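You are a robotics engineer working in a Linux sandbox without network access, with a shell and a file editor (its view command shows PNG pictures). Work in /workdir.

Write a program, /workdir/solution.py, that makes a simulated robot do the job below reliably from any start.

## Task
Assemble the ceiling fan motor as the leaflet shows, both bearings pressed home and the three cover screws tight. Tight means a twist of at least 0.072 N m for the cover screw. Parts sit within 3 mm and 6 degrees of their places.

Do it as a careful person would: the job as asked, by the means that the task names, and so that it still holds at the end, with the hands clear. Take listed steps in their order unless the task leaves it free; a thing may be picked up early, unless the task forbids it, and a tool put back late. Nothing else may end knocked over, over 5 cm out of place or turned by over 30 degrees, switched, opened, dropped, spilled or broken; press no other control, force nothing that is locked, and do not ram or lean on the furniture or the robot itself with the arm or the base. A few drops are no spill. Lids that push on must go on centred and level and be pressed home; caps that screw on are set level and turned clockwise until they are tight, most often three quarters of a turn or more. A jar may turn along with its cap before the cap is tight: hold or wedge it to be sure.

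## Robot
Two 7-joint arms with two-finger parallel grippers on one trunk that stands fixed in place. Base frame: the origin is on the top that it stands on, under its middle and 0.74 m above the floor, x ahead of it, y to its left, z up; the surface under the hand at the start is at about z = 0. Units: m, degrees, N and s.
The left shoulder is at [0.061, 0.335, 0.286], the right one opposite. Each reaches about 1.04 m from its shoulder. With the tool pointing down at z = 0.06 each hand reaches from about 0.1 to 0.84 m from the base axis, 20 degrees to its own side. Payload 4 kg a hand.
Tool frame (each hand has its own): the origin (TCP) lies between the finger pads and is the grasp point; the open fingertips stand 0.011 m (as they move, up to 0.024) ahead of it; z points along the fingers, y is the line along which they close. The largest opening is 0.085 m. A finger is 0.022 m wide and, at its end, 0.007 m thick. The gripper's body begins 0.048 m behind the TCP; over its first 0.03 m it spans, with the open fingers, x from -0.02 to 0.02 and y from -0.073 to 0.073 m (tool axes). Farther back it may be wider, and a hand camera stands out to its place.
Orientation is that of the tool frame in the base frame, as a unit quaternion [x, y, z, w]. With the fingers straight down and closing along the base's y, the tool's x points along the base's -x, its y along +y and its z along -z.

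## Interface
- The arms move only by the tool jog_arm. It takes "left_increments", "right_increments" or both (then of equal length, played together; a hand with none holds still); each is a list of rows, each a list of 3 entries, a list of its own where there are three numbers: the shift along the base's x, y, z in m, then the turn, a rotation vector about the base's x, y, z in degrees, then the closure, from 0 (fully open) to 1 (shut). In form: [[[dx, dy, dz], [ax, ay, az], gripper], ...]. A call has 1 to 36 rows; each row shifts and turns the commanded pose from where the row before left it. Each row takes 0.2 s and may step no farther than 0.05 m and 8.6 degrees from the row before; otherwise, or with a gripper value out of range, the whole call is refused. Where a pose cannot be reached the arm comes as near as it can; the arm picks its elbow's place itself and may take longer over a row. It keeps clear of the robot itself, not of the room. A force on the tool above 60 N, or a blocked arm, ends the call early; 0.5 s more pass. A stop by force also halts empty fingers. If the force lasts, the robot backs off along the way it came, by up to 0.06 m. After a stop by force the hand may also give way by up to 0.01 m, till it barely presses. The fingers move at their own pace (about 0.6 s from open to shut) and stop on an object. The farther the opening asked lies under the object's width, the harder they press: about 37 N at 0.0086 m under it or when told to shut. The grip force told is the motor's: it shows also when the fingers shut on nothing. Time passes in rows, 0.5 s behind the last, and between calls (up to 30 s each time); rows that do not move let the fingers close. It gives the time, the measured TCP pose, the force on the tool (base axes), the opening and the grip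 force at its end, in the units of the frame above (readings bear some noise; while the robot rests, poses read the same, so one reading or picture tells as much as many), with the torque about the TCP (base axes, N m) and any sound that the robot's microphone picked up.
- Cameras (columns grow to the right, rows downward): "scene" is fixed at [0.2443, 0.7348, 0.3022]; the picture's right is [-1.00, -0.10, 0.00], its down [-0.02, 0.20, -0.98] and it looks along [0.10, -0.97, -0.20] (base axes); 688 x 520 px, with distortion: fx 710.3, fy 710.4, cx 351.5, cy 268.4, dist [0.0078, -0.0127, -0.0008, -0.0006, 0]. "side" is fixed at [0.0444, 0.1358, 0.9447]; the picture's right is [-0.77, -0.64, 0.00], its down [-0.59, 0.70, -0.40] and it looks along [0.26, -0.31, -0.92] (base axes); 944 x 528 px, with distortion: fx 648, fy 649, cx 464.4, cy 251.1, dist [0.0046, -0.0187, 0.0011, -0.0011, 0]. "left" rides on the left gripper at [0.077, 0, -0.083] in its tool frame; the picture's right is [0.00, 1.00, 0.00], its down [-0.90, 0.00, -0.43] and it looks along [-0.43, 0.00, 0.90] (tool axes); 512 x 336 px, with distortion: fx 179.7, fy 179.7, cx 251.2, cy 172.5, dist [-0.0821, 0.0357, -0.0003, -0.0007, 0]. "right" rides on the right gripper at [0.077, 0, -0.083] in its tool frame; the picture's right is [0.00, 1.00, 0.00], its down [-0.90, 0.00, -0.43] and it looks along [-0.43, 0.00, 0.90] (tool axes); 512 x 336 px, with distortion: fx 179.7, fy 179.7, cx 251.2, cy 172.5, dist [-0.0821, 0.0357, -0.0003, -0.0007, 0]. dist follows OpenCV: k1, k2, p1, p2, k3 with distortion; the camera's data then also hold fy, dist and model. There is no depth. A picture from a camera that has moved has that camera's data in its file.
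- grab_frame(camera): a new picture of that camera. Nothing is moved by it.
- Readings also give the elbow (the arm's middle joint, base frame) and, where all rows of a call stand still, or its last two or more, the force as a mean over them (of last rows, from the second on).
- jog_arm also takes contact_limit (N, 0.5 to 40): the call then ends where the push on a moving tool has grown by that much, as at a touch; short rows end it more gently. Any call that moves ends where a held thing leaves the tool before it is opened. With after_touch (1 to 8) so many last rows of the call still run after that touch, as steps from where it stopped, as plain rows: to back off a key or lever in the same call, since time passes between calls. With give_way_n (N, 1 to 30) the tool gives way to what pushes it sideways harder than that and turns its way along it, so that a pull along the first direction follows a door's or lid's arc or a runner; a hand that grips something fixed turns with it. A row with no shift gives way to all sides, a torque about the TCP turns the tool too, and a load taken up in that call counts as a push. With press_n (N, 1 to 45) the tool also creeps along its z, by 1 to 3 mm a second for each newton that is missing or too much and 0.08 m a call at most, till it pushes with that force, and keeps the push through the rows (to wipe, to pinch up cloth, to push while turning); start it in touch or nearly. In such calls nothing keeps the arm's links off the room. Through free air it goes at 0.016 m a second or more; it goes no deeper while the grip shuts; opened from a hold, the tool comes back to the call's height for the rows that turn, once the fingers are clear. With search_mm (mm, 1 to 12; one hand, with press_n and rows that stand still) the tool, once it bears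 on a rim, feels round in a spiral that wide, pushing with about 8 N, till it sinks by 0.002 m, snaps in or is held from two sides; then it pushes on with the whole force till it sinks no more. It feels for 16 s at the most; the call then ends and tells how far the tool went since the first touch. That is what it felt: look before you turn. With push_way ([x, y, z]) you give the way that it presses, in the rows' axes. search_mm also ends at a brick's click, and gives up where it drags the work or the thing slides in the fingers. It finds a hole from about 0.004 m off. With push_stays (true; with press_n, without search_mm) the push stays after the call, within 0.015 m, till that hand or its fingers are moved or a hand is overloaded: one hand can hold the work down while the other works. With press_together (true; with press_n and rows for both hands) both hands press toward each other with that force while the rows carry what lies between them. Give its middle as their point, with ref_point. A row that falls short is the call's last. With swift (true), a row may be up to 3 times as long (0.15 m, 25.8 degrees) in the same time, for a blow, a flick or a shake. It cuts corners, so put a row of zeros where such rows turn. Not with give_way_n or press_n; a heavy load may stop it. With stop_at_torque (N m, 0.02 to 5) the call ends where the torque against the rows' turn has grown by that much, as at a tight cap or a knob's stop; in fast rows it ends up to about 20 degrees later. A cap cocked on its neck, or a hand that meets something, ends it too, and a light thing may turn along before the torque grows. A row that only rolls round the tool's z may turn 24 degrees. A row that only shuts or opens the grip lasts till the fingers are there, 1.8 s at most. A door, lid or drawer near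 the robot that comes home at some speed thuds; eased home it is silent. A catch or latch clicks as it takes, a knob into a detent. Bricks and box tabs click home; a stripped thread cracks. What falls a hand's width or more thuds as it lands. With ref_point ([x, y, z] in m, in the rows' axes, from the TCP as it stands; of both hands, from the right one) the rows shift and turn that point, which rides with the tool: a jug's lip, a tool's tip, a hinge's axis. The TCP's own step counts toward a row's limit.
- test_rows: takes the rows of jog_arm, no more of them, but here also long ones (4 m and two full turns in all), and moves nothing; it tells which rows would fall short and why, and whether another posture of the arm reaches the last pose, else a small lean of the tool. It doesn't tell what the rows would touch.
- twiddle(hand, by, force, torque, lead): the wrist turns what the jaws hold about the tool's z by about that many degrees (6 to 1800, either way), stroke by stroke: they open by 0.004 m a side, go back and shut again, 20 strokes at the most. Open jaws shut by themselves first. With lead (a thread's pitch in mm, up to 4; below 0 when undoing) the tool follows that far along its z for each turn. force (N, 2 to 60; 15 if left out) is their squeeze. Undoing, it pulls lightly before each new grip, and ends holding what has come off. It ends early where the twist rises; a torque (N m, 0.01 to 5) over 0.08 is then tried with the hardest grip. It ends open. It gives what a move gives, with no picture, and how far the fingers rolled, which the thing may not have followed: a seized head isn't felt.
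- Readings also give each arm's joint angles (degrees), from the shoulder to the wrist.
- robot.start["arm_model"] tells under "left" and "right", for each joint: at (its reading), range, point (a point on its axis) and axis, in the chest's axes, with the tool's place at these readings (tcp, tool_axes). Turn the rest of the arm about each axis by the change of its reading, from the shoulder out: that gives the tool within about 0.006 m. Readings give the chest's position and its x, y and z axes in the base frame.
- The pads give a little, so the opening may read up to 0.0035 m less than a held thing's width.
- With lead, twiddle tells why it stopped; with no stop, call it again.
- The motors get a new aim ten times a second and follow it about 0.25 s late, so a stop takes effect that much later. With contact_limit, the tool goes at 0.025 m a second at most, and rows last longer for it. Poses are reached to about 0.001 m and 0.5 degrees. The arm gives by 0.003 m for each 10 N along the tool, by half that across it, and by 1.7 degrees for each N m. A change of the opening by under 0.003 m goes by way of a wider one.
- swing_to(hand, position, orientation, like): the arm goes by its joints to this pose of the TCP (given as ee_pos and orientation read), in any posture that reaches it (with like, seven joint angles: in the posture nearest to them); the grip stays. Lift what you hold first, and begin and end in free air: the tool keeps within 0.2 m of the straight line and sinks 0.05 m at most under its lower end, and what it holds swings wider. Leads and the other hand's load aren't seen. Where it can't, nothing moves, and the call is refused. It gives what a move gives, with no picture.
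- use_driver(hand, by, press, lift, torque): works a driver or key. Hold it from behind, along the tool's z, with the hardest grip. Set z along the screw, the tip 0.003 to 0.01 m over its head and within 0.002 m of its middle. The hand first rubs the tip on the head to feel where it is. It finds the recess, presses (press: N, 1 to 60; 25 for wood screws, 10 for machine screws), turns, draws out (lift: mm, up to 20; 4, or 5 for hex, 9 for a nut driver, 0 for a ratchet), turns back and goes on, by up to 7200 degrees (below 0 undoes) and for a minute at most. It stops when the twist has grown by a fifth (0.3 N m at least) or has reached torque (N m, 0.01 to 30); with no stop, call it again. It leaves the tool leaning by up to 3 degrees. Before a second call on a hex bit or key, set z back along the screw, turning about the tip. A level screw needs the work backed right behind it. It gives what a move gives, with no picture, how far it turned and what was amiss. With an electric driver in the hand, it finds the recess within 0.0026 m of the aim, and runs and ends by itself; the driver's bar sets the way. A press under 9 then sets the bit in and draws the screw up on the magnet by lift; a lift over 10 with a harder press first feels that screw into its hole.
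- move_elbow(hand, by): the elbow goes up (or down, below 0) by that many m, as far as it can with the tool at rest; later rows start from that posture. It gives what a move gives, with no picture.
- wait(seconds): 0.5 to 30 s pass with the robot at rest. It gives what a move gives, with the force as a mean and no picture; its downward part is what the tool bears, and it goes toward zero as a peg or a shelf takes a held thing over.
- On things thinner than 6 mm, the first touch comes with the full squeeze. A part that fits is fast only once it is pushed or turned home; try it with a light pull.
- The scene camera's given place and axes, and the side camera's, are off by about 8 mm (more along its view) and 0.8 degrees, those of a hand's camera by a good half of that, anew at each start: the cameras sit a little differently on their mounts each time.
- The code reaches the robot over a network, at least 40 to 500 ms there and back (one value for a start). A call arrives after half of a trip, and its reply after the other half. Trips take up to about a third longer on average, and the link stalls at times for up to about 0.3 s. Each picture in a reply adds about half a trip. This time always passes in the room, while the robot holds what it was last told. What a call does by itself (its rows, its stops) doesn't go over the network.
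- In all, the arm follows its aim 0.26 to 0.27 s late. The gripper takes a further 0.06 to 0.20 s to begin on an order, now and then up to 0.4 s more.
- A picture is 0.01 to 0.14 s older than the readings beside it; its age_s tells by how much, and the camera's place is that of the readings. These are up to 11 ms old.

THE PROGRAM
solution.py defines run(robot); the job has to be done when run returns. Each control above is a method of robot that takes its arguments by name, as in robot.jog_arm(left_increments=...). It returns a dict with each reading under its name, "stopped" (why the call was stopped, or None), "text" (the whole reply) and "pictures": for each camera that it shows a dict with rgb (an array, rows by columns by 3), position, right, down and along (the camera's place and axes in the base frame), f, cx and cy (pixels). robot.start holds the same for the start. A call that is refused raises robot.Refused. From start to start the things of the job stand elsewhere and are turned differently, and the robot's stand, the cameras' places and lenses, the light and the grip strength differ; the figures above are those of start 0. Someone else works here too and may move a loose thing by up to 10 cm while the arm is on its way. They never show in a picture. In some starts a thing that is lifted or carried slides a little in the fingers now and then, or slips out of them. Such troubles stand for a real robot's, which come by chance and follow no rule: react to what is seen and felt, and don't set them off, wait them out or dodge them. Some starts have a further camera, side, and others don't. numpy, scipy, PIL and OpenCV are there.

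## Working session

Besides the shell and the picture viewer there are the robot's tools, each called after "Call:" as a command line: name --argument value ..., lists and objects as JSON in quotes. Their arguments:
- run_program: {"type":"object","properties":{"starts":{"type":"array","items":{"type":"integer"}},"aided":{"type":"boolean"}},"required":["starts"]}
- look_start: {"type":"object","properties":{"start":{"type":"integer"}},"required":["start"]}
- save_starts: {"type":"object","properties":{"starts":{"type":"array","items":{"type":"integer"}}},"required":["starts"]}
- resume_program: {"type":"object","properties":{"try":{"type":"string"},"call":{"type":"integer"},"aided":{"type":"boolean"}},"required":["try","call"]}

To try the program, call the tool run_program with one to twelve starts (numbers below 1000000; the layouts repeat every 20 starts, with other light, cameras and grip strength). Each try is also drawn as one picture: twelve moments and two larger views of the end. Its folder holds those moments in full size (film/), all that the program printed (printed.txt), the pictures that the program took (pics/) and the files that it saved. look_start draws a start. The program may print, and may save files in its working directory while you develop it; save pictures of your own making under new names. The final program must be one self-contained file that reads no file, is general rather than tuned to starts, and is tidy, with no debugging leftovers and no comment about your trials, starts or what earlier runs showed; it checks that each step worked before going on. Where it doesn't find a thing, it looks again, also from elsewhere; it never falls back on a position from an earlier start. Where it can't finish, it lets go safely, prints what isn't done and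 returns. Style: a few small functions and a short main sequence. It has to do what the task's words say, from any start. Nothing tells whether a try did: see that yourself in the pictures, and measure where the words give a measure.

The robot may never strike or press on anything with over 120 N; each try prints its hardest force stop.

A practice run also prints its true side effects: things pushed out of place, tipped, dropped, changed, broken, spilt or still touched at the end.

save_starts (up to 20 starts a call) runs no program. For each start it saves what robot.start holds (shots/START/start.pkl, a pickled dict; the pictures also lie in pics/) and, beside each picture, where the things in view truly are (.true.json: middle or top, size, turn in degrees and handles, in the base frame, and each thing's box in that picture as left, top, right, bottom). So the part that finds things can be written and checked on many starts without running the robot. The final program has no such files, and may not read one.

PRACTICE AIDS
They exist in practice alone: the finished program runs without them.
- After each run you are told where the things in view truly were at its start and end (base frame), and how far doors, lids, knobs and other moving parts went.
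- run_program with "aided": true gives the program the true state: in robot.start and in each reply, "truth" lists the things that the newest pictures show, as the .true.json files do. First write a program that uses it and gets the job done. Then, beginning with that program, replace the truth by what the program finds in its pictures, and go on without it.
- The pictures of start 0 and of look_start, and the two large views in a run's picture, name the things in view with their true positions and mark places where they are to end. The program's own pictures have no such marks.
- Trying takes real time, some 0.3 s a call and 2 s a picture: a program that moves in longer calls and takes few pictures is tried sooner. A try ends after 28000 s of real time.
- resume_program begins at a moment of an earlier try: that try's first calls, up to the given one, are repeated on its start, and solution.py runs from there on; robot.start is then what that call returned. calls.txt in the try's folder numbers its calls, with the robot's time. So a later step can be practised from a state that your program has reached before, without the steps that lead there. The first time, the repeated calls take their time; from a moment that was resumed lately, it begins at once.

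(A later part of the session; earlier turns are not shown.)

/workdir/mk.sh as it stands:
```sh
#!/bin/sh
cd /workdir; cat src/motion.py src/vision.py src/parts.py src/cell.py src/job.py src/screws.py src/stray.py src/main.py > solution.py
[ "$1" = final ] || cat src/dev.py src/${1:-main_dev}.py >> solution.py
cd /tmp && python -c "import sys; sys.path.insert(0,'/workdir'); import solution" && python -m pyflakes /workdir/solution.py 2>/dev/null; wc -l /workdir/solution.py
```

```bash
cd /workdir && cat src/job.py
```

```text
HOVER = 0.035
ANY_TURN = range(0, 360, 15)
PECKS = np.vstack([np.zeros(3), circle_points(0.0013, 0, 7)[np.arange(7) * 3 % 7], circle_points(0.0026, 0, 12)])


def grasps(part, pos, rot):
    """Poses of the hand (cost, pos, rot) that hold a part; a leaning finger touches it near its lower corner."""
    for heading in ANY_TURN:
        for lean in LEANS:
            hand = rot * facing(heading, lean)
            along = 0 if part.aside else -0.007 * np.clip(lean / 20, -1, 1)
            height = part.pinch + (0.011 - abs(along)) * abs(np.sin(np.radians(lean)))
            cost = abs(lean) / 12 + tilt_of(hand) / 2.5 + 10 * abs(hand.apply([0, 1, 0])[2])
            for aside in {part.aside, -part.aside}:
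                yield cost, pos + rot.apply(UP * height) - hand.apply([along, aside, fingertip(part.width)]), hand


def close_on(cell, part, goal, hand, axis=UP):
    """Comes down along axis to goal and grips."""
    if not cell.move(goal - cell.bias + 0.008 * axis, hand, step=0.005, contact_limit=5) and not cell.aim(goal + 0.008 * axis):
        cell.aim(goal)
    if np.linalg.norm(cell.foot - goal) > 0.0025:
        raise Trouble(f'the fingers met something beside the {part.name}')
    cell.fingers(0)
    if abs(cell.width - part.width) > 0.004:
        raise Trouble(f'the fingers missed the {part.name}')


def look_in_hand(cell, part):
    """Sees how the part really sits between the fingers, where it can swing about the line of their grip."""
    view = cell.look()
    x, y, z = cell.rot.as_matrix().T
    pivot, rot = cell.pos + z * 0.021, cell.rot * cell.held[1]
    hanging = (tipped_to(UP - y * y[2]) * tipped_to(rot.apply(UP)).inv()).as_rotvec()
    fits = []
    for share in (0, 0.7, 1) if part is STATOR else (0,):
        swing = Rot.from_rotvec(share * hanging)
        lever = swing.apply(cell.foot - pivot)
        play = [np.r_[way * size, 0, 0, 0] for way, size in ((x, 0.0015), (y, 0.0004), (z, 0.0007))]
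        play += [np.r_[np.cross(way, lever), way] * np.radians(size) for way, size in ((y, 0.7 if part.small else 2), (x, 0.5))]
        fits.append(fit_circles([view], part.circles, pivot + lever, swing * rot, play, (6, 4, 3, 2, 1.5)[part.small:]))
    pos, rot, quality = max(fits, key=lambda fit: fit[2])
    if quality < (0.15 if part.small else 0.2) or not cell.holds(part):
        raise Trouble(f'the {part.name} has slid in the fingers')
    cell.hold(part, pos, rot)


def pick(cell, part, pos, rot, stands_on=None):
    above = max(part.height, part.entry - part.seat if stands_on else 0) - part.pinch + (0.02 if part is STATOR else 0.04)
    goal, hand = cell.choose(grasps(part, pos, rot), part.opening, above, without=stands_on or part)
    cell.opening = part.opening
    cell.travel(goal + above * UP, hand)
    view = cell.look()
    seen, _, quality = fit_circles([view], part.circles, pos, rot, slack(0.0015))
    if quality < 0.2:
        raise Trouble(f'the {part.name} has moved')
    if part is UPPER:
        rot = turn('z', hole_angle([view], seen, LEVEL, 0.0045, REDDER))
    close_on(cell, part, goal + seen - pos, hand)
    cell.hold(part, seen, rot)
    if cell.rise(0.03):
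        raise Trouble(f'the {part.name} did not come up')
    look_in_hand(cell, part)


def upright_poses(held, target, turns=ANY_TURN):
    """Poses of the hand (cost, pos, rot) in which a part held like this stands upright on target."""
    hands = [turn('z', angle) * held[1].inv() for angle in turns]
    return [(0, target - hand.apply(held[0]), hand) for hand in hands]


def carry(cell, part, target, turns=ANY_TURN, over='motor'):
    """Brings the held part upright over target; gives the turn about the vertical that it has there."""
    above = max(part.entry, 0.045) + HOVER - target[2]
    goal, hand = cell.choose(upright_poses(cell.held, target, turns), None, above, over)
    cell.travel(goal + UP * above, hand)
    return hand * cell.held[1]


def insert(cell, part, target, upright):
    """Lowers the held part into its seat and lets go; where it catches, it is pushed a little, then tried just beside."""
    cell.move(cell.pos, upright * cell.held[1].inv())
    height = part.entry + 0.005
    for offset in PECKS[:14 if part in (SCREW, DRIVER) else 8]:
        cell.aim(at_height(target, height) + offset)
        for force in sorted({3.5, part.push}):
            cell.sink(cell.foot[2] - part.seat + 0.002, force)
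            if cell.foot[2] < part.inside or not cell.holds(part):
                return cell.release(part.width + (0.009 if part is SCREW else 0.012))
        cell.rise(0.003)
        height = cell.foot[2]
    raise Trouble(f'the {part.name} does not go in')


def place(cell, part, target, turns=ANY_TURN):
    """Fetches a part and sets it in. If it slips out right over its seat, pressing will show whether it fell in."""
    pick(cell, part, *find(cell, part))
    cell.sound = None
    try:
        upright = carry(cell, part, at_height(target, part.seat), turns)
        look_in_hand(cell, part)
        if part is not STATOR and tilt_of(cell.rot * cell.held[1]) > 7:
            raise Trouble(f'the {part.name} has turned in the fingers')
        insert(cell, part, target, upright)
    except Trouble:
        if cell.width > part.width / 2 or distance(cell.foot, target) > 0.01:
            raise
        cell.release(part.opening)
    cell.rise(max(part.entry + 0.035 - cell.pos[2], 0.04))


def set_down(cell, part):
    """Puts a part that is still in the hand back where it was taken."""
    cell.rise(max(part.entry + HOVER - cell.foot[2], 0.01))
    with suppress(Trouble):
        carry(cell, part, at_height(cell.guesses[part], 0), over='block' if part is SCREW else None)
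    if cell.width > part.width / 2:
        cell.sink(cell.foot[2] + 0.01, step=0.003)
    cell.remember(part, cell.foot)


def press(cell, top, opening, force, above):
    """Presses on a level top with the fingertips; gives how much higher it is than it should be."""
    goal = top + UP * fingertip(opening)
    goal, hand = cell.choose([(0, goal, facing(heading)) for heading in ANY_TURN], opening, above, 'motor')
    cell.opening = opening
    cell.travel(goal + UP * above, hand)
    cell.aim(goal + UP * above)
    if not cell.sink(above - 0.006, step=0.005):
        cell.sink(0.011, 3, 0.001)
    cell.rest(6, press_n=force)
    excess = cell.pos[2] - goal[2]
    cell.rise(above)
    return excess


def press_home(cell, part, centre, opening, above, forces=(10, 20, 20)):
    """Presses till the part stands at its height; a bearing also snaps as it takes."""
    for force in forces:
        home = abs(press(cell, at_height(centre, part.seat + part.height), opening, force, above)) < 0.0016
        if home and (part not in (BLACK, RED) or cell.sound == 'snap'):
            return
    if not home:
        raise Trouble(f'the {part.name} does not go home')


def view_motor(cell, circles, height=0.0, top=0.03):
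    """Measures anew where the motor stands, for it has some play in its nest."""
    views = [cell.look_at(at_height(cell.centre, top), 0.11, swivel, 8) for swivel in (-75, 75)]
    pos, _, quality = fit_circles(views, circles, at_height(cell.centre, height), LEVEL, slack(0.002), (4, 3, 2, 1.5))
    if quality < 0.3:
        raise Trouble('the motor does not look as it should')
    cell.centre = at_height(pos, 0)
    return views


def view_cover(cell):
    """Measures the closed motor anew; gives how far the upper cover's holes are turned from their noted bearing."""
    views = view_motor(cell, UPPER.circles, UPPER.seat, 0.075)
    return wrap(hole_angle(views, at_height(cell.centre, UPPER.seat), LEVEL, 0.0045, REDDER) - cell.holes, 120)


def view_shaft(cell):
    """Gives the end of the shaft, and notes the bearing of a screw hole in the lower cover."""
    views = view_motor(cell, LOWER.circles[:1], top=0.075)
    cell.holes = hole_angle(views, cell.centre, LEVEL, LOWER.height, LIGHTER)
    pos, rot, quality = fit_circles(views, STATOR.circles, at_height(cell.centre, STATOR.seat), LEVEL, slack(0.0005, 0, 0.5))
    if quality < 0.15:
        raise Trouble('the stator does not stand upright')
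    return pos + rot.apply(UP) * STATOR.height


def fit_black_bearing(cell):
    place(cell, BLACK, cell.centre)
    press_home(cell, BLACK, cell.centre, 0.016, 0.03, (25, 40))


def fit_ring(cell):
    view_motor(cell, LOWER.circles)
    place(cell, RING, cell.centre)
    cell.motor_is((LOWER.radius, RING.seat + RING.height))
    for angle in (0, 120, 240):
        press_home(cell, RING, cell.centre + RING.aside * toward(cell.kit + 180 + angle), 0.0, 0.015)


def fit_stator(cell):
    view_motor(cell, LOWER.circles[:2])
    place(cell, STATOR, cell.centre)
    cell.motor_is((LOWER.radius, RING.seat + RING.height), (0.01, SHAFT_TOP))
    press_home(cell, STATOR, cell.centre, 0.0, 0.015)


def fit_red_bearing(cell):
    shaft = view_shaft(cell)
    place(cell, RED, shaft)
    press_home(cell, RED, shaft, 0.021, 0.075, (10, 25, 10))


def fit_upper_cover(cell):
    """Where its holes miss those of the lower cover, it is taken off again."""
    place(cell, UPPER, view_shaft(cell), cell.holes + np.array([0, 120, 240]))
    cell.motor_is((LOWER.radius, 0.045), (0.067, 0.058), (0.022, 0.078), (0.01, SHAFT_TOP))
    try:
        press_home(cell, UPPER, cell.centre, 0.023, 0.06)
        twist = view_cover(cell)
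        if abs(twist) > 1.2:
            raise Trouble('the holes of the two covers do not line up')
    except Trouble:
        pick(cell, UPPER, at_height(cell.centre, UPPER.seat), LEVEL, stands_on='motor')
        raise
    cell.holes = cell.kit + 180 + wrap(cell.holes + twist / 2 - cell.kit - 180, 120)


def fit_seal(cell):
    view_motor(cell, UPPER.circles, UPPER.seat, 0.075)
    place(cell, SEAL, cell.centre)
    press_home(cell, SEAL, cell.centre, 0.021, 0.05)
```

```bash
cd /workdir && cat src/screws.py src/stray.py
```

```text
FLANGE_TOP = 0.0429
DEEPEST_RECESS, TIGHT_RECESS, LOOSE_RECESS = 0.0435, 0.0458, 0.0496
PROBES = np.vstack([np.zeros((2, 3)), circle_points(0.0018, 0, 6)[[0, 2, 4, 1, 3, 5]]])
STROKE_START, TIGHT_TWIST = 135, 0.12


def hole_at(cell, number, z):
    """One of the three screw holes; the first faces away from the screw block."""
    return at_height(cell.centre, z) + HOLE_CIRCLE * toward(cell.holes + 120 * number)


def find_screw(cell, view, slot):
    """The foot of the screw that stands in that slot of the block."""
    paleness, head = spot_near(view, 'warmth', cell.in_kit(BLOCK_AWAY, slot, BLOCK_TOP - SLOT_DEPTH + HEAD), 0.002)
    if paleness < 0.04:
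        raise Trouble('the screw is not to be seen in the block')
    cell.guesses[SCREW] = fit_circles([view], SCREW.circles, head - UP * HEAD, LEVEL, slack(0.001), (2, 1.5, 1.5))[0]
    return cell.guesses[SCREW]


def pinch_screw(cell, foot, hand, along):
    """Takes a standing screw by its head, which comes to lie that far along the fingertips, and draws it out."""
    goal, back = foot + UP * HEAD - hand.apply([along, 0, 0.0216]), -hand.apply(UP)
    cell.opening = SCREW.opening
    cell.move(goal + 0.025 * back, hand)
    close_on(cell, SCREW, goal, hand, back)
    cell.hold(SCREW, foot, LEVEL)
    cell.held = cell.held[0] * [1, 0, 1], cell.held[1]
    if cell.rise(0.014) or cell.move(cell.pos + 0.1 * back, step=0.02) or not cell.holds(SCREW):
        raise Trouble('the screw did not come up')


def check_screw(cell, number):
    """Looks for the head over its hole: from straight above and, against glare, from one side."""
    over_hole = hole_at(cell, number, LOOSE_RECESS)
    if all(head_near(cell.look_at(over_hole, 0.1, aside=aside), over_hole, 0.0045) is None for aside in (UNDER_CAMERA, (0.035, 0))):
        raise Trouble('the screw does not stand in its hole')


def set_screw(cell, number):
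    """The hand leans off the driver and then off the dome; at the first hole, which may lie close to the shoulder, it leans in."""
    if cell.before:
        recover_screw(cell, number)
    views = kit_views(cell)
    foot = find_screw(cell, views[-1], SLOTS[number])
    lean, along, swivel = (-15, 0.001, 0) if number else (-4, 0.006, 180)
    hand, cell.before = facing(cell.kit + 90, lean), views
    cell.move(foot - hand.apply([along, 0, 0.165]), hand)
    pinch_screw(cell, foot, hand, along)
    upright = carry(cell, SCREW, hole_at(cell, number, SCREW.seat), [cell.holes + 120 * number + swivel - cell.kit - 90])
    insert(cell, SCREW, hole_at(cell, number, 0), upright)
    cell.rise(0.03)
    check_screw(cell, number)
    cell.before = None


def note_tip(cell, tip):
    """Notes the held driver's tip in the tool frame; its axis runs from there through the TCP."""
    cell.held = tip, tipped_to(tip) * FLIP


def take_driver(cell):
    """Grips the driver upright over its hole and draws it out."""
    hand = facing(cell.kit)
    cell.opening = DRIVER.opening
    cell.travel(cell.in_kit(BLOCK_AWAY, 0.0, 0.22), facing(cell.kit + cell.variation / 2))
    cell.holder = fit_holder(cell.look(), [cell.in_kit(BLOCK_AWAY, slot, BLOCK_TOP) for slot in SLOTS])
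    foot = at_height(cell.holder, DRIVER.seat)
    goal = foot + UP * (DRIVER.pinch + fingertip(DRIVER.width))
    cell.move(goal + UP * 0.07, hand)
    close_on(cell, DRIVER, goal, hand)
    cell.hold(DRIVER, foot, LEVEL)
    note_tip(cell, cell.held[0])
    if cell.rise(0.075):
        raise Trouble('the screwdriver did not come up')


def touch(cell, level):
    """Sinks the driver onto a surface of that height; notes and gives how much farther ahead its tip is than thought."""
    if not cell.sink(cell.foot[2] - level + 0.025, 3, 0.002) or not cell.holds(DRIVER):
        raise Trouble('the screwdriver touches nothing')
    farther = cell.foot[2] - level - 0.0003
    note_tip(cell, cell.held[0] + UP * farther)
    return farther


def feel_tip(cell):
    """Measures where the held driver's tip is: how far ahead by a touch on the block, the rest from a picture."""
    carry(cell, DRIVER, cell.holder + 0.018 * toward(cell.kit + 90) + 0.003 * toward(cell.kit), [cell.kit], 'block')
    touch(cell, BLOCK_TOP)
    cell.rise(0.012)
    note_tip(cell, fit_tip(cell.look(), cell.held[0][2]))


def put_driver_back(cell):
    feel_tip(cell)
    cell.move(cell.pos + at_height(cell.holder - cell.foot, 0), step=0.006)
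    insert(cell, DRIVER, cell.holder, turn('z', cell.kit))
    cell.fingers(DRIVER.opening)
    cell.rise(0.07)
    cell.remember(DRIVER, cell.holder)


def roll(cell, degrees, count, **options):
    """Turns the driver clockwise in count rows, giving way to the side force on its tip."""
    about_x, about_y, _ = cell.reading[cell.side + '_ft_torque']
    shift = 0.004 * np.array([-about_y, about_x, 0])
    return cell.play([[(shift / count).tolist(), [0, 0, -degrees / count], 1]] * count, **options)


def stroke(cell, recess):
    """Winds the wrist back, sets the bit in and turns it by three quarters, unless it misses or the twist rises.

    Gives where the tip and the hand were on the way, and whether the twist rose.
    """
    azimuth = cell.azimuth(recess)
    headings = azimuth + np.linspace(wrap(heading_of(cell.rot) - azimuth), STROKE_START, 4)[1:]
    cell.play(cell.rows([pose[1:] for pose in upright_poses(cell.held, recess + UP * 0.007 - cell.bias, headings)], 0.006, 8.4))
    cell.aim(recess + UP * 0.005)
    cell.sink(0.012, 3)
    track, rose = [(cell.foot, cell.rot)], None
    for leeway in (0.0035, 0.0015, 0.0015):
        if rose or not DEEPEST_RECESS < cell.foot[2] < recess[2] + leeway:
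            break
        rose = roll(cell, 90, 11, press_n=4, stop_at_torque=0.09)
        track.append((cell.foot, cell.rot))
    return track, rose


def snug(cell):
    """Turns on in small steps; tells whether the twist came up to tight and stayed there."""
    twists = [0.0]
    for _ in range(8):
        roll(cell, 4, 2, press_n=10)
        twists.append(cell.reading[cell.side + '_ft_torque'][2])
        if min(twists[-2:]) > TIGHT_TWIST:
            return True
    return False


def recentre(cell, track):
    """Over a whole stroke the supposed tip circles round the recess by as much as it is off; gives the recess."""
    middle = np.mean([foot for foot, _ in track], 0)
    if len(track) == 4:
        note_tip(cell, cell.held[0] + np.mean([rot.inv().apply(at_height(middle - foot, 0)) for foot, rot in track], 0))
    return middle


def slid_by(cell, number, recess):
    """How far the driver has slid ahead in the fingers, by a touch on the cover beside the screw."""
    cell.rise(0.006)
    cell.move(cell.pos + 0.012 * toward(cell.holes + 120 * number + 90) + at_height(recess - cell.foot, 0), step=0.006)
    farther = touch(cell, FLANGE_TOP)
    cell.rise(0.017)
    return farther


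def find_recess(cell, number):
    """Looks past the held driver at a screw's head, for the motor gives a little in its nest; a dim head is left to the bit to find."""
    guess = hole_at(cell, number, LOOSE_RECESS)
    carry(cell, DRIVER, guess)
    cell.move(cell.pos - cell.rot.apply([0.025, 0, 0]))
    head = head_near(cell.look(), guess, 0.006)
    if head is None:
        return guess
    cell.holes += wrap(bearing_of(head - cell.centre) - cell.holes, 120)
    return head


def tighten(cell, number):
    """Drives a screw stroke by stroke; where a stroke takes it no deeper, the bit is set in just beside."""
    if not cell.holds(DRIVER):
        cell.holes += view_cover(cell)
        take_driver(cell)
    feel_tip(cell)
    recess, misses = find_recess(cell, number), 0
    for _ in range(50):
        if not cell.holds(DRIVER) or cell.held[0][2] > 0.15 or np.hypot(*cell.held[0][:2]) > 0.007:
            raise Trouble('the screwdriver has slid in the fingers')
        track, rose = stroke(cell, recess + PROBES[misses])
        depth = cell.foot[2]
        if rose and FLANGE_TOP - 0.0005 < depth < TIGHT_RECESS and snug(cell):
            return cell.rise(0.035)
        cell.rise(0.007 + max(recess[2] - depth, 0))
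        slid = 0
        if depth < DEEPEST_RECESS or misses % 4 == 0 and not (len(track) == 4 and -0.0017 < depth - recess[2] < -0.0002):
            slid = slid_by(cell, number, recess)
            recess[2] += max(-slid, 0)
        if depth - slid < DEEPEST_RECESS:
            raise Trouble('the bit has slipped off the screw')
        if len(track) > 1 and depth - slid < recess[2] - 0.0002:
            recess, misses = at_height(recentre(cell, track), depth - slid), 0
        elif abs(slid) < 0.001:
            misses += 1
        if misses == len(PROBES):
            break
    raise Trouble('the bit does not turn the screw')


def return_driver(cell):
    if cell.holds(DRIVER):
        put_driver_back(cell)
    views = [cell.look_at(at_height(cell.holder, 0.12), 0.1, swivel, -10) for swivel in (-45, 45)]
    if band_scores(views, DRIVER.bands[1:2], grid(at_height(cell.holder, DRIVER.seat), 0.02, 0.002)).max() < 0.45:
        raise Trouble('the screwdriver does not stand in its hole')


WIDE_OPENING, LOW_LEAN = 0.03, 60
LOW_PINCH = np.array([-0.0079, 0, 0.0212])
LYING = turn('y', -78)


def kit_views(cell):
    """Three views that together show the motor, the table round it and, last, the screw block."""
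    cell.opening, views = SCREW.opening, []
    for along, across, swivel in ((0.06, -0.02, -90), (-0.03, 0.13, 90), (BLOCK_AWAY, 0.02, 90)):
        cell.travel(cell.in_kit(along, across, 0.21), facing(cell.kit + swivel))
        views.append(cell.look())
    return views


def outline_kit(cell, number):
    """Notes the motor, the block and the other screws closely enough to put a finger beside them."""
    cell.motor_is((0.1, 0.022), (0.085, 0.042), (0.066, 0.047), (0.06, 0.052), (0.052, 0.058), (0.022, 0.078), (0.01, SHAFT_TOP))
    cell.obstacles['block'] = [[*cell.in_kit(BLOCK_AWAY + along, across)[:2], 0.01, BLOCK_TOP]
                               for along in (-0.008, 0, 0.008) for across in np.linspace(-0.052, 0.052, 14)]
    others = [hole_at(cell, n, 0) if n < number else cell.in_kit(BLOCK_AWAY, SLOTS[n]) for n in {0, 1, 2} - {number}]
    cell.obstacles['screws'] = [[*other[:2], SCREW.radius, 0.05] for other in others]


def find_stray(cell):
    """The ground under the screw: where the kit looks changed since it was taken, or else at its slot."""
    points, slot = grid(cell.in_kit(0, 0.05), 0.27, 0.001), at_height(cell.guesses[SCREW], BLOCK_TOP)
    for x, y, radius, top in cell.obstacles['motor'] + cell.obstacles['block']:
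        points[..., 2] = np.maximum(points[..., 2], top * (np.hypot(points[..., 0] - x, points[..., 1] - y) < radius))
    ignored = [(at_height(screw, 0.047), 0.007) for screw in (slot, *cell.obstacles['screws'])] + [(slot + UP * 0.013, 0.011)]
    ignored += [(at_height(cell.guesses[DRIVER], z), 0.02) for z in (0.09, 0.12, 0.15)]
    raised, change = points + UP * 0.004, 0.0
    for before, after in zip(cell.before, kit_views(cell)):
        change = change + changes(before, after, raised) * np.all([after.passes(raised, *ball) for ball in ignored], 0)
    near = (np.linalg.norm(points - cell.in_kit(0, 0.05), axis=-1) < 0.27) & ((points - cell.centre) @ toward(cell.kit) < 0.163)
    strength, ground = peaks(change * near, points, 0, 1)[0]
    return ground if strength > 0.35 else slot


def grab(cell, options):
    """Closes on a stray screw with the fingertips on the ground beside it, and lifts it."""
    goal, hand = cell.choose(options, WIDE_OPENING, 0.03)
    if clearance(goal + UP * 0.008, hand, hand_balls(WIDE_OPENING), cell.posts()) < -0.004:
        raise Trouble('there is no room for the hand at the stray screw')
    cell.opening = WIDE_OPENING
    cell.travel(goal + UP * 0.03, hand)
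    cell.aim(goal + UP * 0.008)
    cell.sink(0.02, 3)
    cell.rise(0.001)
    cell.fingers(0)
    if not 0.003 < cell.width < 0.018 or cell.move(cell.pos + UP * 0.03, step=0.004, contact_limit=5):
        raise Trouble('the fingers did not get the stray screw')


def lay_down(cell, spot, hand):
    goal = spot - hand.apply([0, 0, fingertip(0)])
    cell.travel(goal + UP * 0.04, hand)
    cell.sink(0.045, 3, 0.003)
    cell.rise(0.001)
    cell.release(WIDE_OPENING)
    cell.rise(0.04)


def low_grasp(head, heading):
    """The pose (pos, rot) that takes a lying screw by its head, the hand leaning low behind it."""
    hand = facing(heading, LOW_LEAN)
    return at_height(head, 0.0044) - hand.apply(LOW_PINCH), hand


def free_spot(cell):
    """A spot on the cleared side of the motor, far enough from the shoulder for the hand to lean low."""
    spots = [cell.in_kit(along, across) for along in (0.03, 0.1, 0.17) for across in (0.2, 0.25, 0.3)]
    pos, hand = cell.choose([(100 * abs(distance(spot, cell.shoulder) - 0.58), *low_grasp(spot, cell.azimuth(spot))) for spot in spots])
    return at_height(pos + hand.apply(LOW_PINCH), 0)


def square_up(cell, spot):
    """The camera over spot, the hand in the arm's own plane: from here the wrist bends into a low lean without turning over."""
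    hand = facing(cell.azimuth(spot))
    cell.travel(spot - hand.apply([*UNDER_CAMERA, 0.05]), hand)


def grab_anyhow(cell, ground):
    """Takes a screw that may stand or lie any way."""
    grab(cell, [(0.3 * cost + 500 * np.linalg.norm(offset), pos, hand) for offset in 3 * PECKS[:8]
                for cost, pos, hand in grasps(SCREW, ground + offset + UP * 0.003, LEVEL)])


def lay_out(cell):
    """Lays the screw in the hand on a free spot, pointing away from the shoulder; gives its head and its heading."""
    spot, heading = free_spot(cell), None
    way = cell.azimuth(spot)
    for _ in range(6):
        if heading is None:
            square_up(cell, spot)
            lay_down(cell, spot, facing(way, LOW_LEAN))
        else:
            lay_down(cell, spot, facing(way + np.clip(wrap(heading_of(cell.rot) - heading), -120, 120)))
        square_up(cell, spot)
        head, heading = fit_lying(cell.look(), spot)
        if heading is None:
            grab_anyhow(cell, head)
        elif abs(wrap(heading - way)) > 15:
            grab(cell, [(flip / 20, head + UP * fingertip(0), facing(heading + flip)) for flip in (0, 180)])
        else:
            return head, heading
    raise Trouble('the stray screw does not lie well')


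def recover_screw(cell, number):
    """Brings a screw that was lost back into its slot in the block."""
    outline_kit(cell, number)
    try:
        grab_anyhow(cell, find_stray(cell))
    except Trouble:
        cell.release(WIDE_OPENING)
        cell.rise(0.03)
        grab_anyhow(cell, at_height(cell.guesses[SCREW], BLOCK_TOP))
    head, heading = lay_out(cell)
    grab(cell, [(0, *low_grasp(head, heading))])
    lying = turn('z', heading) * LYING
    cell.hold(SCREW, cell.foot + cell.rot.apply(LOW_PINCH) - lying.apply(UP) * HEAD, lying)
    square_up(cell, head)
    insert(cell, SCREW, cell.guesses[SCREW], carry(cell, SCREW, cell.guesses[SCREW], over='block'))
    cell.move(cell.pos - 0.1 * cell.rot.apply(UP), step=0.02)
    cell.holes += view_cover(cell)
```

```bash
cd /workdir && cat src/dev.py src/main_dev.py; cat lg.sh st.sh rs.sh; cat dj.py
```

```text
import pickle, time, sys, functools, traceback
TRUTH = {}; LOG = open('log.txt', 'w', buffering=1); COUNT = [0]; CELL = [None]
np.set_printoptions(precision=4, suppress=True, linewidth=200)
def log(*a):
    print('%6.1f' % (CELL[0].reading['t'] if CELL[0] else 0), *a, file=LOG)
def say(*a):
    print(*a); log('>>>', *a)
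def callers(n=3):
    out = []; f = sys._getframe(2)
    while f and len(out) < n:
        if not f.f_code.co_name.startswith(('<', '_', 'spy')): out.append(f.f_code.co_name)
        f = f.f_back
    return out
def note(r):
    ts = r.get('truth') or []
    if any(t['name'] == 'cover screw' for t in ts):
        for k in [k for k in TRUTH if k.startswith('cover screw')]: del TRUTH[k]
    for i, t in enumerate(ts): TRUTH[t['name'] + (str(i) if t['name'] == 'cover screw' else '')] = t
KEY = {'small black bearing': 'black bear', 'rotor ring': 'rotor', 'stator': 'wound', 'large red bearing': 'red bear', 'upper cover': 'upper', 'dust seal': 'seal', 'lower cover': 'lower', 'screw': 'cover screw', 'screwdriver': 'screwdr'}
def true(name):
    return [t for k, t in TRUTH.items() if KEY.get(name, name) in k and 'leaflet' not in k]
def versus(part, pos, rot):
    ts = true(part.name)
    if not ts: return ''
    mid = pos + rot.apply(UP) * part.height / 2
    t = min(ts, key=lambda t: np.linalg.norm(mid - t['centre']))
    return 'err %s tilt %.1f/%s' % (np.round(1000 * (mid - t['centre']), 1), tilt_of(rot), t['tilt'])
class Spy:
    def __init__(self, robot): self._r = robot; self.calls = 0
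    def __getattr__(self, name):
        f = getattr(self._r, name)
        if name in ('start', 'Refused'): return f
        def spy(**k):
            r = f(**k); self.calls += 1; c = CELL[0]
            if name != 'test_rows': note(r)
            if name in ('wait', 'grab_frame') and r.get('heard'): log('#%d' % self.calls, name, "[0, 0, 0] {'heard': '%s'}" % r['heard'])
            if name == 'grab_frame':
                COUNT[0] += 1; tag = 'p%03d_%s' % (COUNT[0], '_'.join(n for n in callers(5) if n not in ('look', 'look_at'))[:40])
                pickle.dump({'pic': r['pictures'][k['camera']], 'pos': c.pos, 'quat': c.rot.as_quat(), 'width': c.width, 'all': dict(TRUTH), 'mount': c.mount.copy(), 'held': c.held, 'centre': c.centre, 'kit': c.kit}, open(tag + '.pkl', 'wb'))
                log('#%d' % self.calls, tag)
            elif name not in ('test_rows', 'wait') and (r.get('stopped') or r.get('heard') or set(k) & {'press_n', 'by'}):
                log('#%d' % self.calls, '/'.join(callers(4)[1:]), ' '.join('%s=%s' % (a[:6], b) for a, b in k.items() if 'incr' not in a and a not in ('push_way', 'hand')), r['right_ee_pos'], 'F', r['right_contact_force'], 'T', r['right_ft_torque'], 'w', r['right_grip_width'], (r.get('stopped') or '').split(';')[0].replace('the force on the tool changed by as much as was asked', 'touch').replace(' (right hand)', '').replace('stopped in ', '')[:170],
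                    {a: b for a, b in r.items() if not a.startswith(('left', 'right', 'chest', 'stopped')) and a not in ('t', 'text', 'pictures', 'truth')})
            return r
        return spy
def traced(owner, name, show):
    f = owner[name] if isinstance(owner, dict) else getattr(owner, name)
    def spy(*a, **k):
        try: r = f(*a, **k)
        except Trouble as e:
            log(name, 'TROUBLE', e, 'w', CELL[0].width)
            raise
        log(name, show(r, *a, **k)); return r
    if isinstance(owner, dict): owner[name] = spy
    else: setattr(owner, name, spy)
G = globals()
traced(G, 'fit_circles', lambda r, v, c, p, *a, **k: '%s shift %s tilt %.1f q %.2f' % (callers(1), np.round(1000 * (r[0] - p), 1), tilt_of(r[1]), r[2]))
traced(G, 'find', lambda r, c, part: '%s %s %s' % (part.name, r[0], versus(part, *r)))
traced(G, 'look_in_hand', lambda r, c, part: '%s held %s %s w %.4f %s' % (part.name, np.round(1000 * c.held[0], 1), np.round(c.held[1].apply(UP), 3), c.width, versus(part, c.foot, c.rot * c.held[1])))
traced(G, 'pick', lambda r, c, part, *a, **k: '%s hand roll %d tilt %d' % (part.name, wrap(heading_of(c.rot) - c.azimuth(c.pos)), tilt_of(c.rot)))
traced(G, 'insert', lambda r, c, part, t, u: part.name)
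traced(G, 'press', lambda r, *a, **k: 'excess %.4f' % r)
traced(G, 'view_motor', lambda r, c, *a, **k: '%s %s yaws %s' % (c.centre, versus(LOWER, c.centre, LEVEL), [t['yaw'] for t in true('lower') + true('upper')]))
traced(G, 'view_shaft', lambda r, c: 'shaft off %s holes %.1f true %s' % (np.round(1000 * (r - at_height(c.centre, SHAFT_TOP)), 1), c.holes, [t['yaw'] for t in true('lower')]))
traced(G, 'hole_angle', lambda r, *a: '%.2f off %.2f' % (r, wrap(r - (CELL[0].holes or 0), 120)))
traced(G, 'calibrate', lambda r, c: '%s mount %s %s' % (versus(LOWER, c.centre, LEVEL), np.round(1000 * c.mount[:3], 1), np.round(np.degrees(c.mount[3:]), 2)))
traced(Cell, 'aim', lambda r, c, p: 'miss %s' % np.round(1000 * (c.foot - p), 1))
_sink = Cell.sink
def sink(c, *a, **k):
    r = _sink(c, *a, **k)
    if c.held: log('   sunk: foot', c.foot, 'F', c.reading['right_contact_force'], 'T', c.reading['right_ft_torque'])
    return r
Cell.sink = sink
traced(G, 'find_screw', lambda r, c, v, s: '%s %s' % (r, versus(SCREW, r, LEVEL)))
traced(G, 'pinch_screw', lambda r, c, *a: 'held %s w %.4f' % (np.round(1000 * c.held[0], 1), c.width))
def nearest_screw(p):
    return [(t['centre'], t['tilt']) for t in sorted(true('screw'), key=lambda t: distance(t['centre'], p))[:1]]
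traced(G, 'check_screw', lambda r, c, n: '%s %s' % (versus(SCREW, hole_at(c, n, SCREW.seat), LEVEL), nearest_screw(hole_at(c, n, 0))))
traced(G, 'head_near', lambda r, v, m, w: '%s %s' % (callers(1), None if r is None else np.round(1000 * (r - m)[:2], 1)))
traced(G, 'spot_near', lambda r, v, k, m, *a: '%s %.3f %s' % (callers(1), r[0], np.round(1000 * (r[1] - m)[:2], 1)))
def kit_xy(c, p):
    d = np.subtract(p, c.centre)
    return [int(1000 * d @ toward(c.kit)), int(1000 * d @ toward(c.kit + 90)), int(1000 * p[2])]
def screws(c): return [(kit_xy(c, t['centre']), t['tilt']) for t in true('screw')]
def in_hand(c):
    if not c.robot.start.get('truth'): return ''
    note(c.robot.grab_frame(camera='right'))
    return [(np.round(1000 * c.rot.inv().apply(t['centre'] - c.pos - c.bias), 1), t['tilt']) for t in sorted(true('screw'), key=lambda t: np.linalg.norm(t['centre'] - c.pos))[:1]]
traced(G, 'find_stray', lambda r, c: '%s %s' % (kit_xy(c, r), screws(c)))
traced(G, 'grab', lambda r, c, o: 'w %.4f roll %d tilt %d %s' % (c.width, wrap(heading_of(c.rot) - c.azimuth(c.pos)), tilt_of(c.rot), in_hand(c)))
traced(G, 'lay_down', lambda r, c, s, h: 'heading %d tilt %d' % (heading_of(h), tilt_of(h)))
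traced(G, 'fit_lying', lambda r, v, s: 'off %s heading %s true %s' % (np.round(1000 * (r[0] - s)[:2], 1), r[1], [(np.round(1000 * (np.array(p) - r[0] - 0.0059 * (r[1] is not None) * toward(r[1] or 0)), 1), t) for p, t in nearest_screw(r[0])]))
traced(G, 'square_up', lambda r, c, s: '%s' % np.round(c.reading['right_joint angles']))
traced(G, 'recover_screw', lambda r, c, n: 'done')
traced(G, 'fit_holder', lambda r, *a: '%s' % r)
traced(G, 'take_driver', lambda r, c: 'held %s w %.4f' % (np.round(1000 * c.held[0], 1), c.width))
traced(G, 'feel_tip', lambda r, c: 'held %s w %.4f true mid %s' % (np.round(1000 * c.held[0], 1), c.width, [np.round(1000 * c.rot.inv().apply(t['centre'] - c.pos - c.bias), 1) for t in true('screwdriver')]))
def peek(c):
    if not c.robot.start.get('truth'): return ''
    note(c.robot._r.grab_frame(camera='right')); c.robot.calls += 1
    d = true('screwdriver'); sc = sorted(true('screw'), key=lambda t: distance(t['centre'], c.foot))[:1]
    return 'mid %s screw %s' % (d and np.round(1000 * c.rot.inv().apply(d[0]['centre'] - c.pos - c.bias), 1), [(np.round(1000 * (t['centre'] - at_height(c.foot, 0))).tolist(), t['yaw'], t['tilt']) for t in sc])
traced(G, 'stroke', lambda r, c, p: 'z %s off %s rose %d tip %s j7 %d %s' % (np.round([1000 * f[2] for f, _ in r[0]], 1), np.round(1000 * (np.mean([f for f, _ in r[0]], 0) - p)[:2], 1), bool(r[1]), np.round(1000 * c.held[0], 1), c.reading['right_joint angles'][6], peek(c)))
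traced(G, 'snug', lambda r, c: '%s T %s %s' % (r, c.reading['right_ft_torque'], peek(c)))
traced(G, 'find_recess', lambda r, c, n: '%s holes %.1f %s' % (r, c.holes, [(np.round(1000 * (r - p)[:2], 1), t) for p, t in nearest_screw(r)]))
traced(G, 'touch', lambda r, c, l: '%.1f' % (1000 * r))
traced(G, 'close_on', lambda r, c, part, goal, *a: '%s miss %s w %.4f grip %s' % (part.name, np.round(1000 * (c.foot - goal), 1), c.width, c.reading['right_grip_force']))
traced(G, 'set_down', lambda r, c, part: part.name)
_init = Cell.__init__
def init(c, robot):
    _init(c, robot); CELL[0] = c
Cell.__init__ = init
_work, T0 = work, time.time()
def work(cell, step, part):
    name = [s[0] for s in STEPS if s[1] is step][0]
    def logged(cell):
        try: step(cell)
        except Trouble as e:
            log('TROUBLE in', name, ':', e); print('[%s]' % name, end=' '); raise
    ok = _work(cell, logged, part)
    log('=====', name, ok, cell.sound, 'call', cell.robot.calls, 'real', round(time.time() - T0))
    state = {k: v for k, v in vars(cell).items() if k not in ('robot', 'reading', 'idle_arm', 'before')}
    for k in ('guesses', 'obstacles'): state[k] = {getattr(a, 'name', a): b for a, b in state[k].items()}
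    pickle.dump(state, open('state%02d.pk' % [s[0] for s in STEPS].index(name), 'wb'))
    return ok

def restore(robot, path):
    cell = Cell.__new__(Cell); CELL[0] = cell
    cell.robot, cell.reading = robot, robot.start
    state = pickle.load(open(path, 'rb'))
    parts = {p.name: p for p in (LOWER, BLACK, RING, STATOR, RED, UPPER, SEAL, SCREW, DRIVER)}
    for k in ('guesses', 'obstacles'): state[k] = {parts.get(a, a): b for a, b in state[k].items()}
    cell.looks = 8; vars(cell).update(state)
    return cell
def show(c, tag, pic=True):
    r = c.reading
    if pic: note(c.robot._r.grab_frame(camera='right'))
    d = true('screwdriver'); sc = sorted(true('screw'), key=lambda t: distance(t['centre'], c.foot))[:1]
    say('%5.1f %s foot' % (r['t'], tag), np.round(1000 * (c.foot - [*c.aimed[:2], 0]), 1), 'j7', r['right_joint angles'][6], 'F', r['right_contact_force'], 'T', r['right_ft_torque'],
        'mid', d and np.round(1000 * c.rot.inv().apply(d[0]['centre'] - c.pos - c.bias), 1), [(t['centre'][2], t['yaw'], t['tilt']) for t in sc], (r['stopped'] or '')[:60], r.get('heard') or '')


_run = run
def run(robot):
    try: _run(Spy(robot))
    except Exception: say(traceback.format_exc()[-600:])
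    say('t', CELL[0].reading['t'], 'real', round(time.time() - T0))
#!/bin/bash
# lg.sh run start from to [n]
grep -v "^ *[0-9.]* aim\|TROUBLE in\|text: t\|fit_circles \['\(view_motor\|screws_near\|stator_pose\|measure\)" runs/$1_start$2/log.txt | sed -n "/$3/,/$4/p" | sed 's/_logged.*//; s/ {}$//; s/move\/sink\/sink contac=/sink /' | cut -c1-${6:-190} | head -${5:-60}
#!/bin/bash
# st.sh run start [range] : driver phase summary; plain strokes are shown as dots
sed -n '/===== set screw 3/,$p' runs/$1_start$2/log.txt | grep -E "^ *[0-9.]+ (find_recess|stroke|snug|touch|feel_tip|TROUBLE|=====|insert|set_down)" | sed 's/stroke z //; s/screw \[(\[/s /; s/\.0,/,/g; s/\.0\]/]/g; s/)\]$//; s/  */ /g; s/rose 0 //; s/True call.*//; s/ j7 [-0-9]*//' | cut -c1-150 | awk -v all="$4" '{ if (all=="" && $0 ~ /^ ?[0-9.]+ \[[0-9.]+ [0-9.]+ [0-9.]+ [0-9.]+ ?\] off/ && prev) {printf "%s ", $5; d=1} else { if (d) print ""; d=0; print; }; prev = ($0 ~ /^ ?[0-9.]+ \[[0-9.]+ [0-9.]+ [0-9.]+ [0-9.]+ ?\] off/) }' | sed -n "${3:-1,60}p"
#!/bin/bash
# rs.sh run start [range]: rescue summary
sed -n '/DROP/,$p' runs/$1_start$2/log.txt | grep -E "^ *[0-9.]+ (DROP|find_stray|grab|lay_down|fit_lying|recover_screw|check_screw|spot_near|close_on TR|>>>|set_down|   sunk|#[0-9]+ .*(thud|left the tool|blocked|grab/|swing))" | grep -v "grab_frame" | sed 's/array//g; s/  */ /g; s/ T \[[^]]*\]//; s/sunk: foot \[[^ ]* *[^ ]* *[^ ]* \([0-9.]*\) *\] F.*/~\1/' | awk '{ if ($2 ~ /^~/) {printf "%s ", $2} else print }' | cut -c1-200 | sed -n "${3:-1,60}p"
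import sys,glob,pickle,os,time
for f in ('motion','vision','parts'): exec(open('/workdir/src/%s.py'%f).read())
from vw import sheet
np.set_printoptions(precision=4,suppress=True,linewidth=170)
KEY = {'small black bearing': 'black bear', 'rotor ring': 'rotor', 'stator': 'wound', 'large red bearing': 'red bear', 'upper cover': 'upper', 'dust seal': 'seal', 'lower cover': 'lower', 'screw': 'cover screw', 'screwdriver': 'screwdr'}
def files(run,pat): return sorted(glob.glob('/workdir/runs/%s/p*%s*.pkl'%(run,pat)))
def V(f,m=None):
    if isinstance(f,tuple): f=glob.glob('/workdir/runs/%s/p%03d_*.pkl'%f)[0]
    d=pickle.load(open(f,'rb')); v=View(d['pic'],d['pos'][2],d['width'],d['mount'] if m is None else m); v.d=d; v.tag=f.split('/')[-2][-6:]+' '+os.path.basename(f)[:16]; return v
def T(v,name): return [t for k,t in v.d['all'].items() if KEY.get(name,name) in k and 'leaflet' not in k]
def bgr(a): return np.clip(a,0,255).astype(np.uint8)[...,::-1].copy()
def full(v):
    im=bgr(v.image); cv2.putText(im,v.tag,(4,16),0,0.5,(0,255,255),1); return im
def zoom(v,P,half=60,z=4):
    u=v.project(np.array(P,float)); M=np.array([[1/z,0,u[0]-half],[0,1/z,u[1]-half]])
    im=cv2.warpAffine(bgr(v.image),M,(int(2*half*z),int(2*half*z)),flags=cv2.INTER_CUBIC|cv2.WARP_INVERSE_MAP)
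    cv2.putText(im,v.tag,(4,16),0,0.45,(0,255,255),1)
    def draw(Q,col=(255,0,255)):
        for p in v.project(np.array(Q,float)).reshape(-1,2): cv2.circle(im,tuple(np.round((p-u+half)*z).astype(int).tolist()),1,col,-1)
    return im,draw
def held(v):
    R=Rot.from_quat(v.d['quat']); return v.tool_pos+R.apply(v.d['held'][0]), R*v.d['held'][1]
if __name__=='__main__':
    sheet([full(V((a.split(':')[0],int(n)))) for a in sys.argv[2:] for n in a.split(':')[1].split(',')],int(sys.argv[1]),'/workdir/v/a.png')
```

```bash
cd /workdir && ./mk.sh && python lint.py solution.py | grep -v "unused local"; df -h /workdir | tail -1; ls runs | tail -15
```

```text
1553 /workdir/solution.py
unused globals ['functools', 'partial', 'restore', 'set_screw', 'show', 'tighten']
/dev/vda        252G   11G   71G  13% /
033_start71
033_start72
034_start72
035_start100
035_start101
035_start102
035_start103
035_start106
035_start107
035_start113
035_start114
035_start115
035_start116
035_start118
035_start119
```

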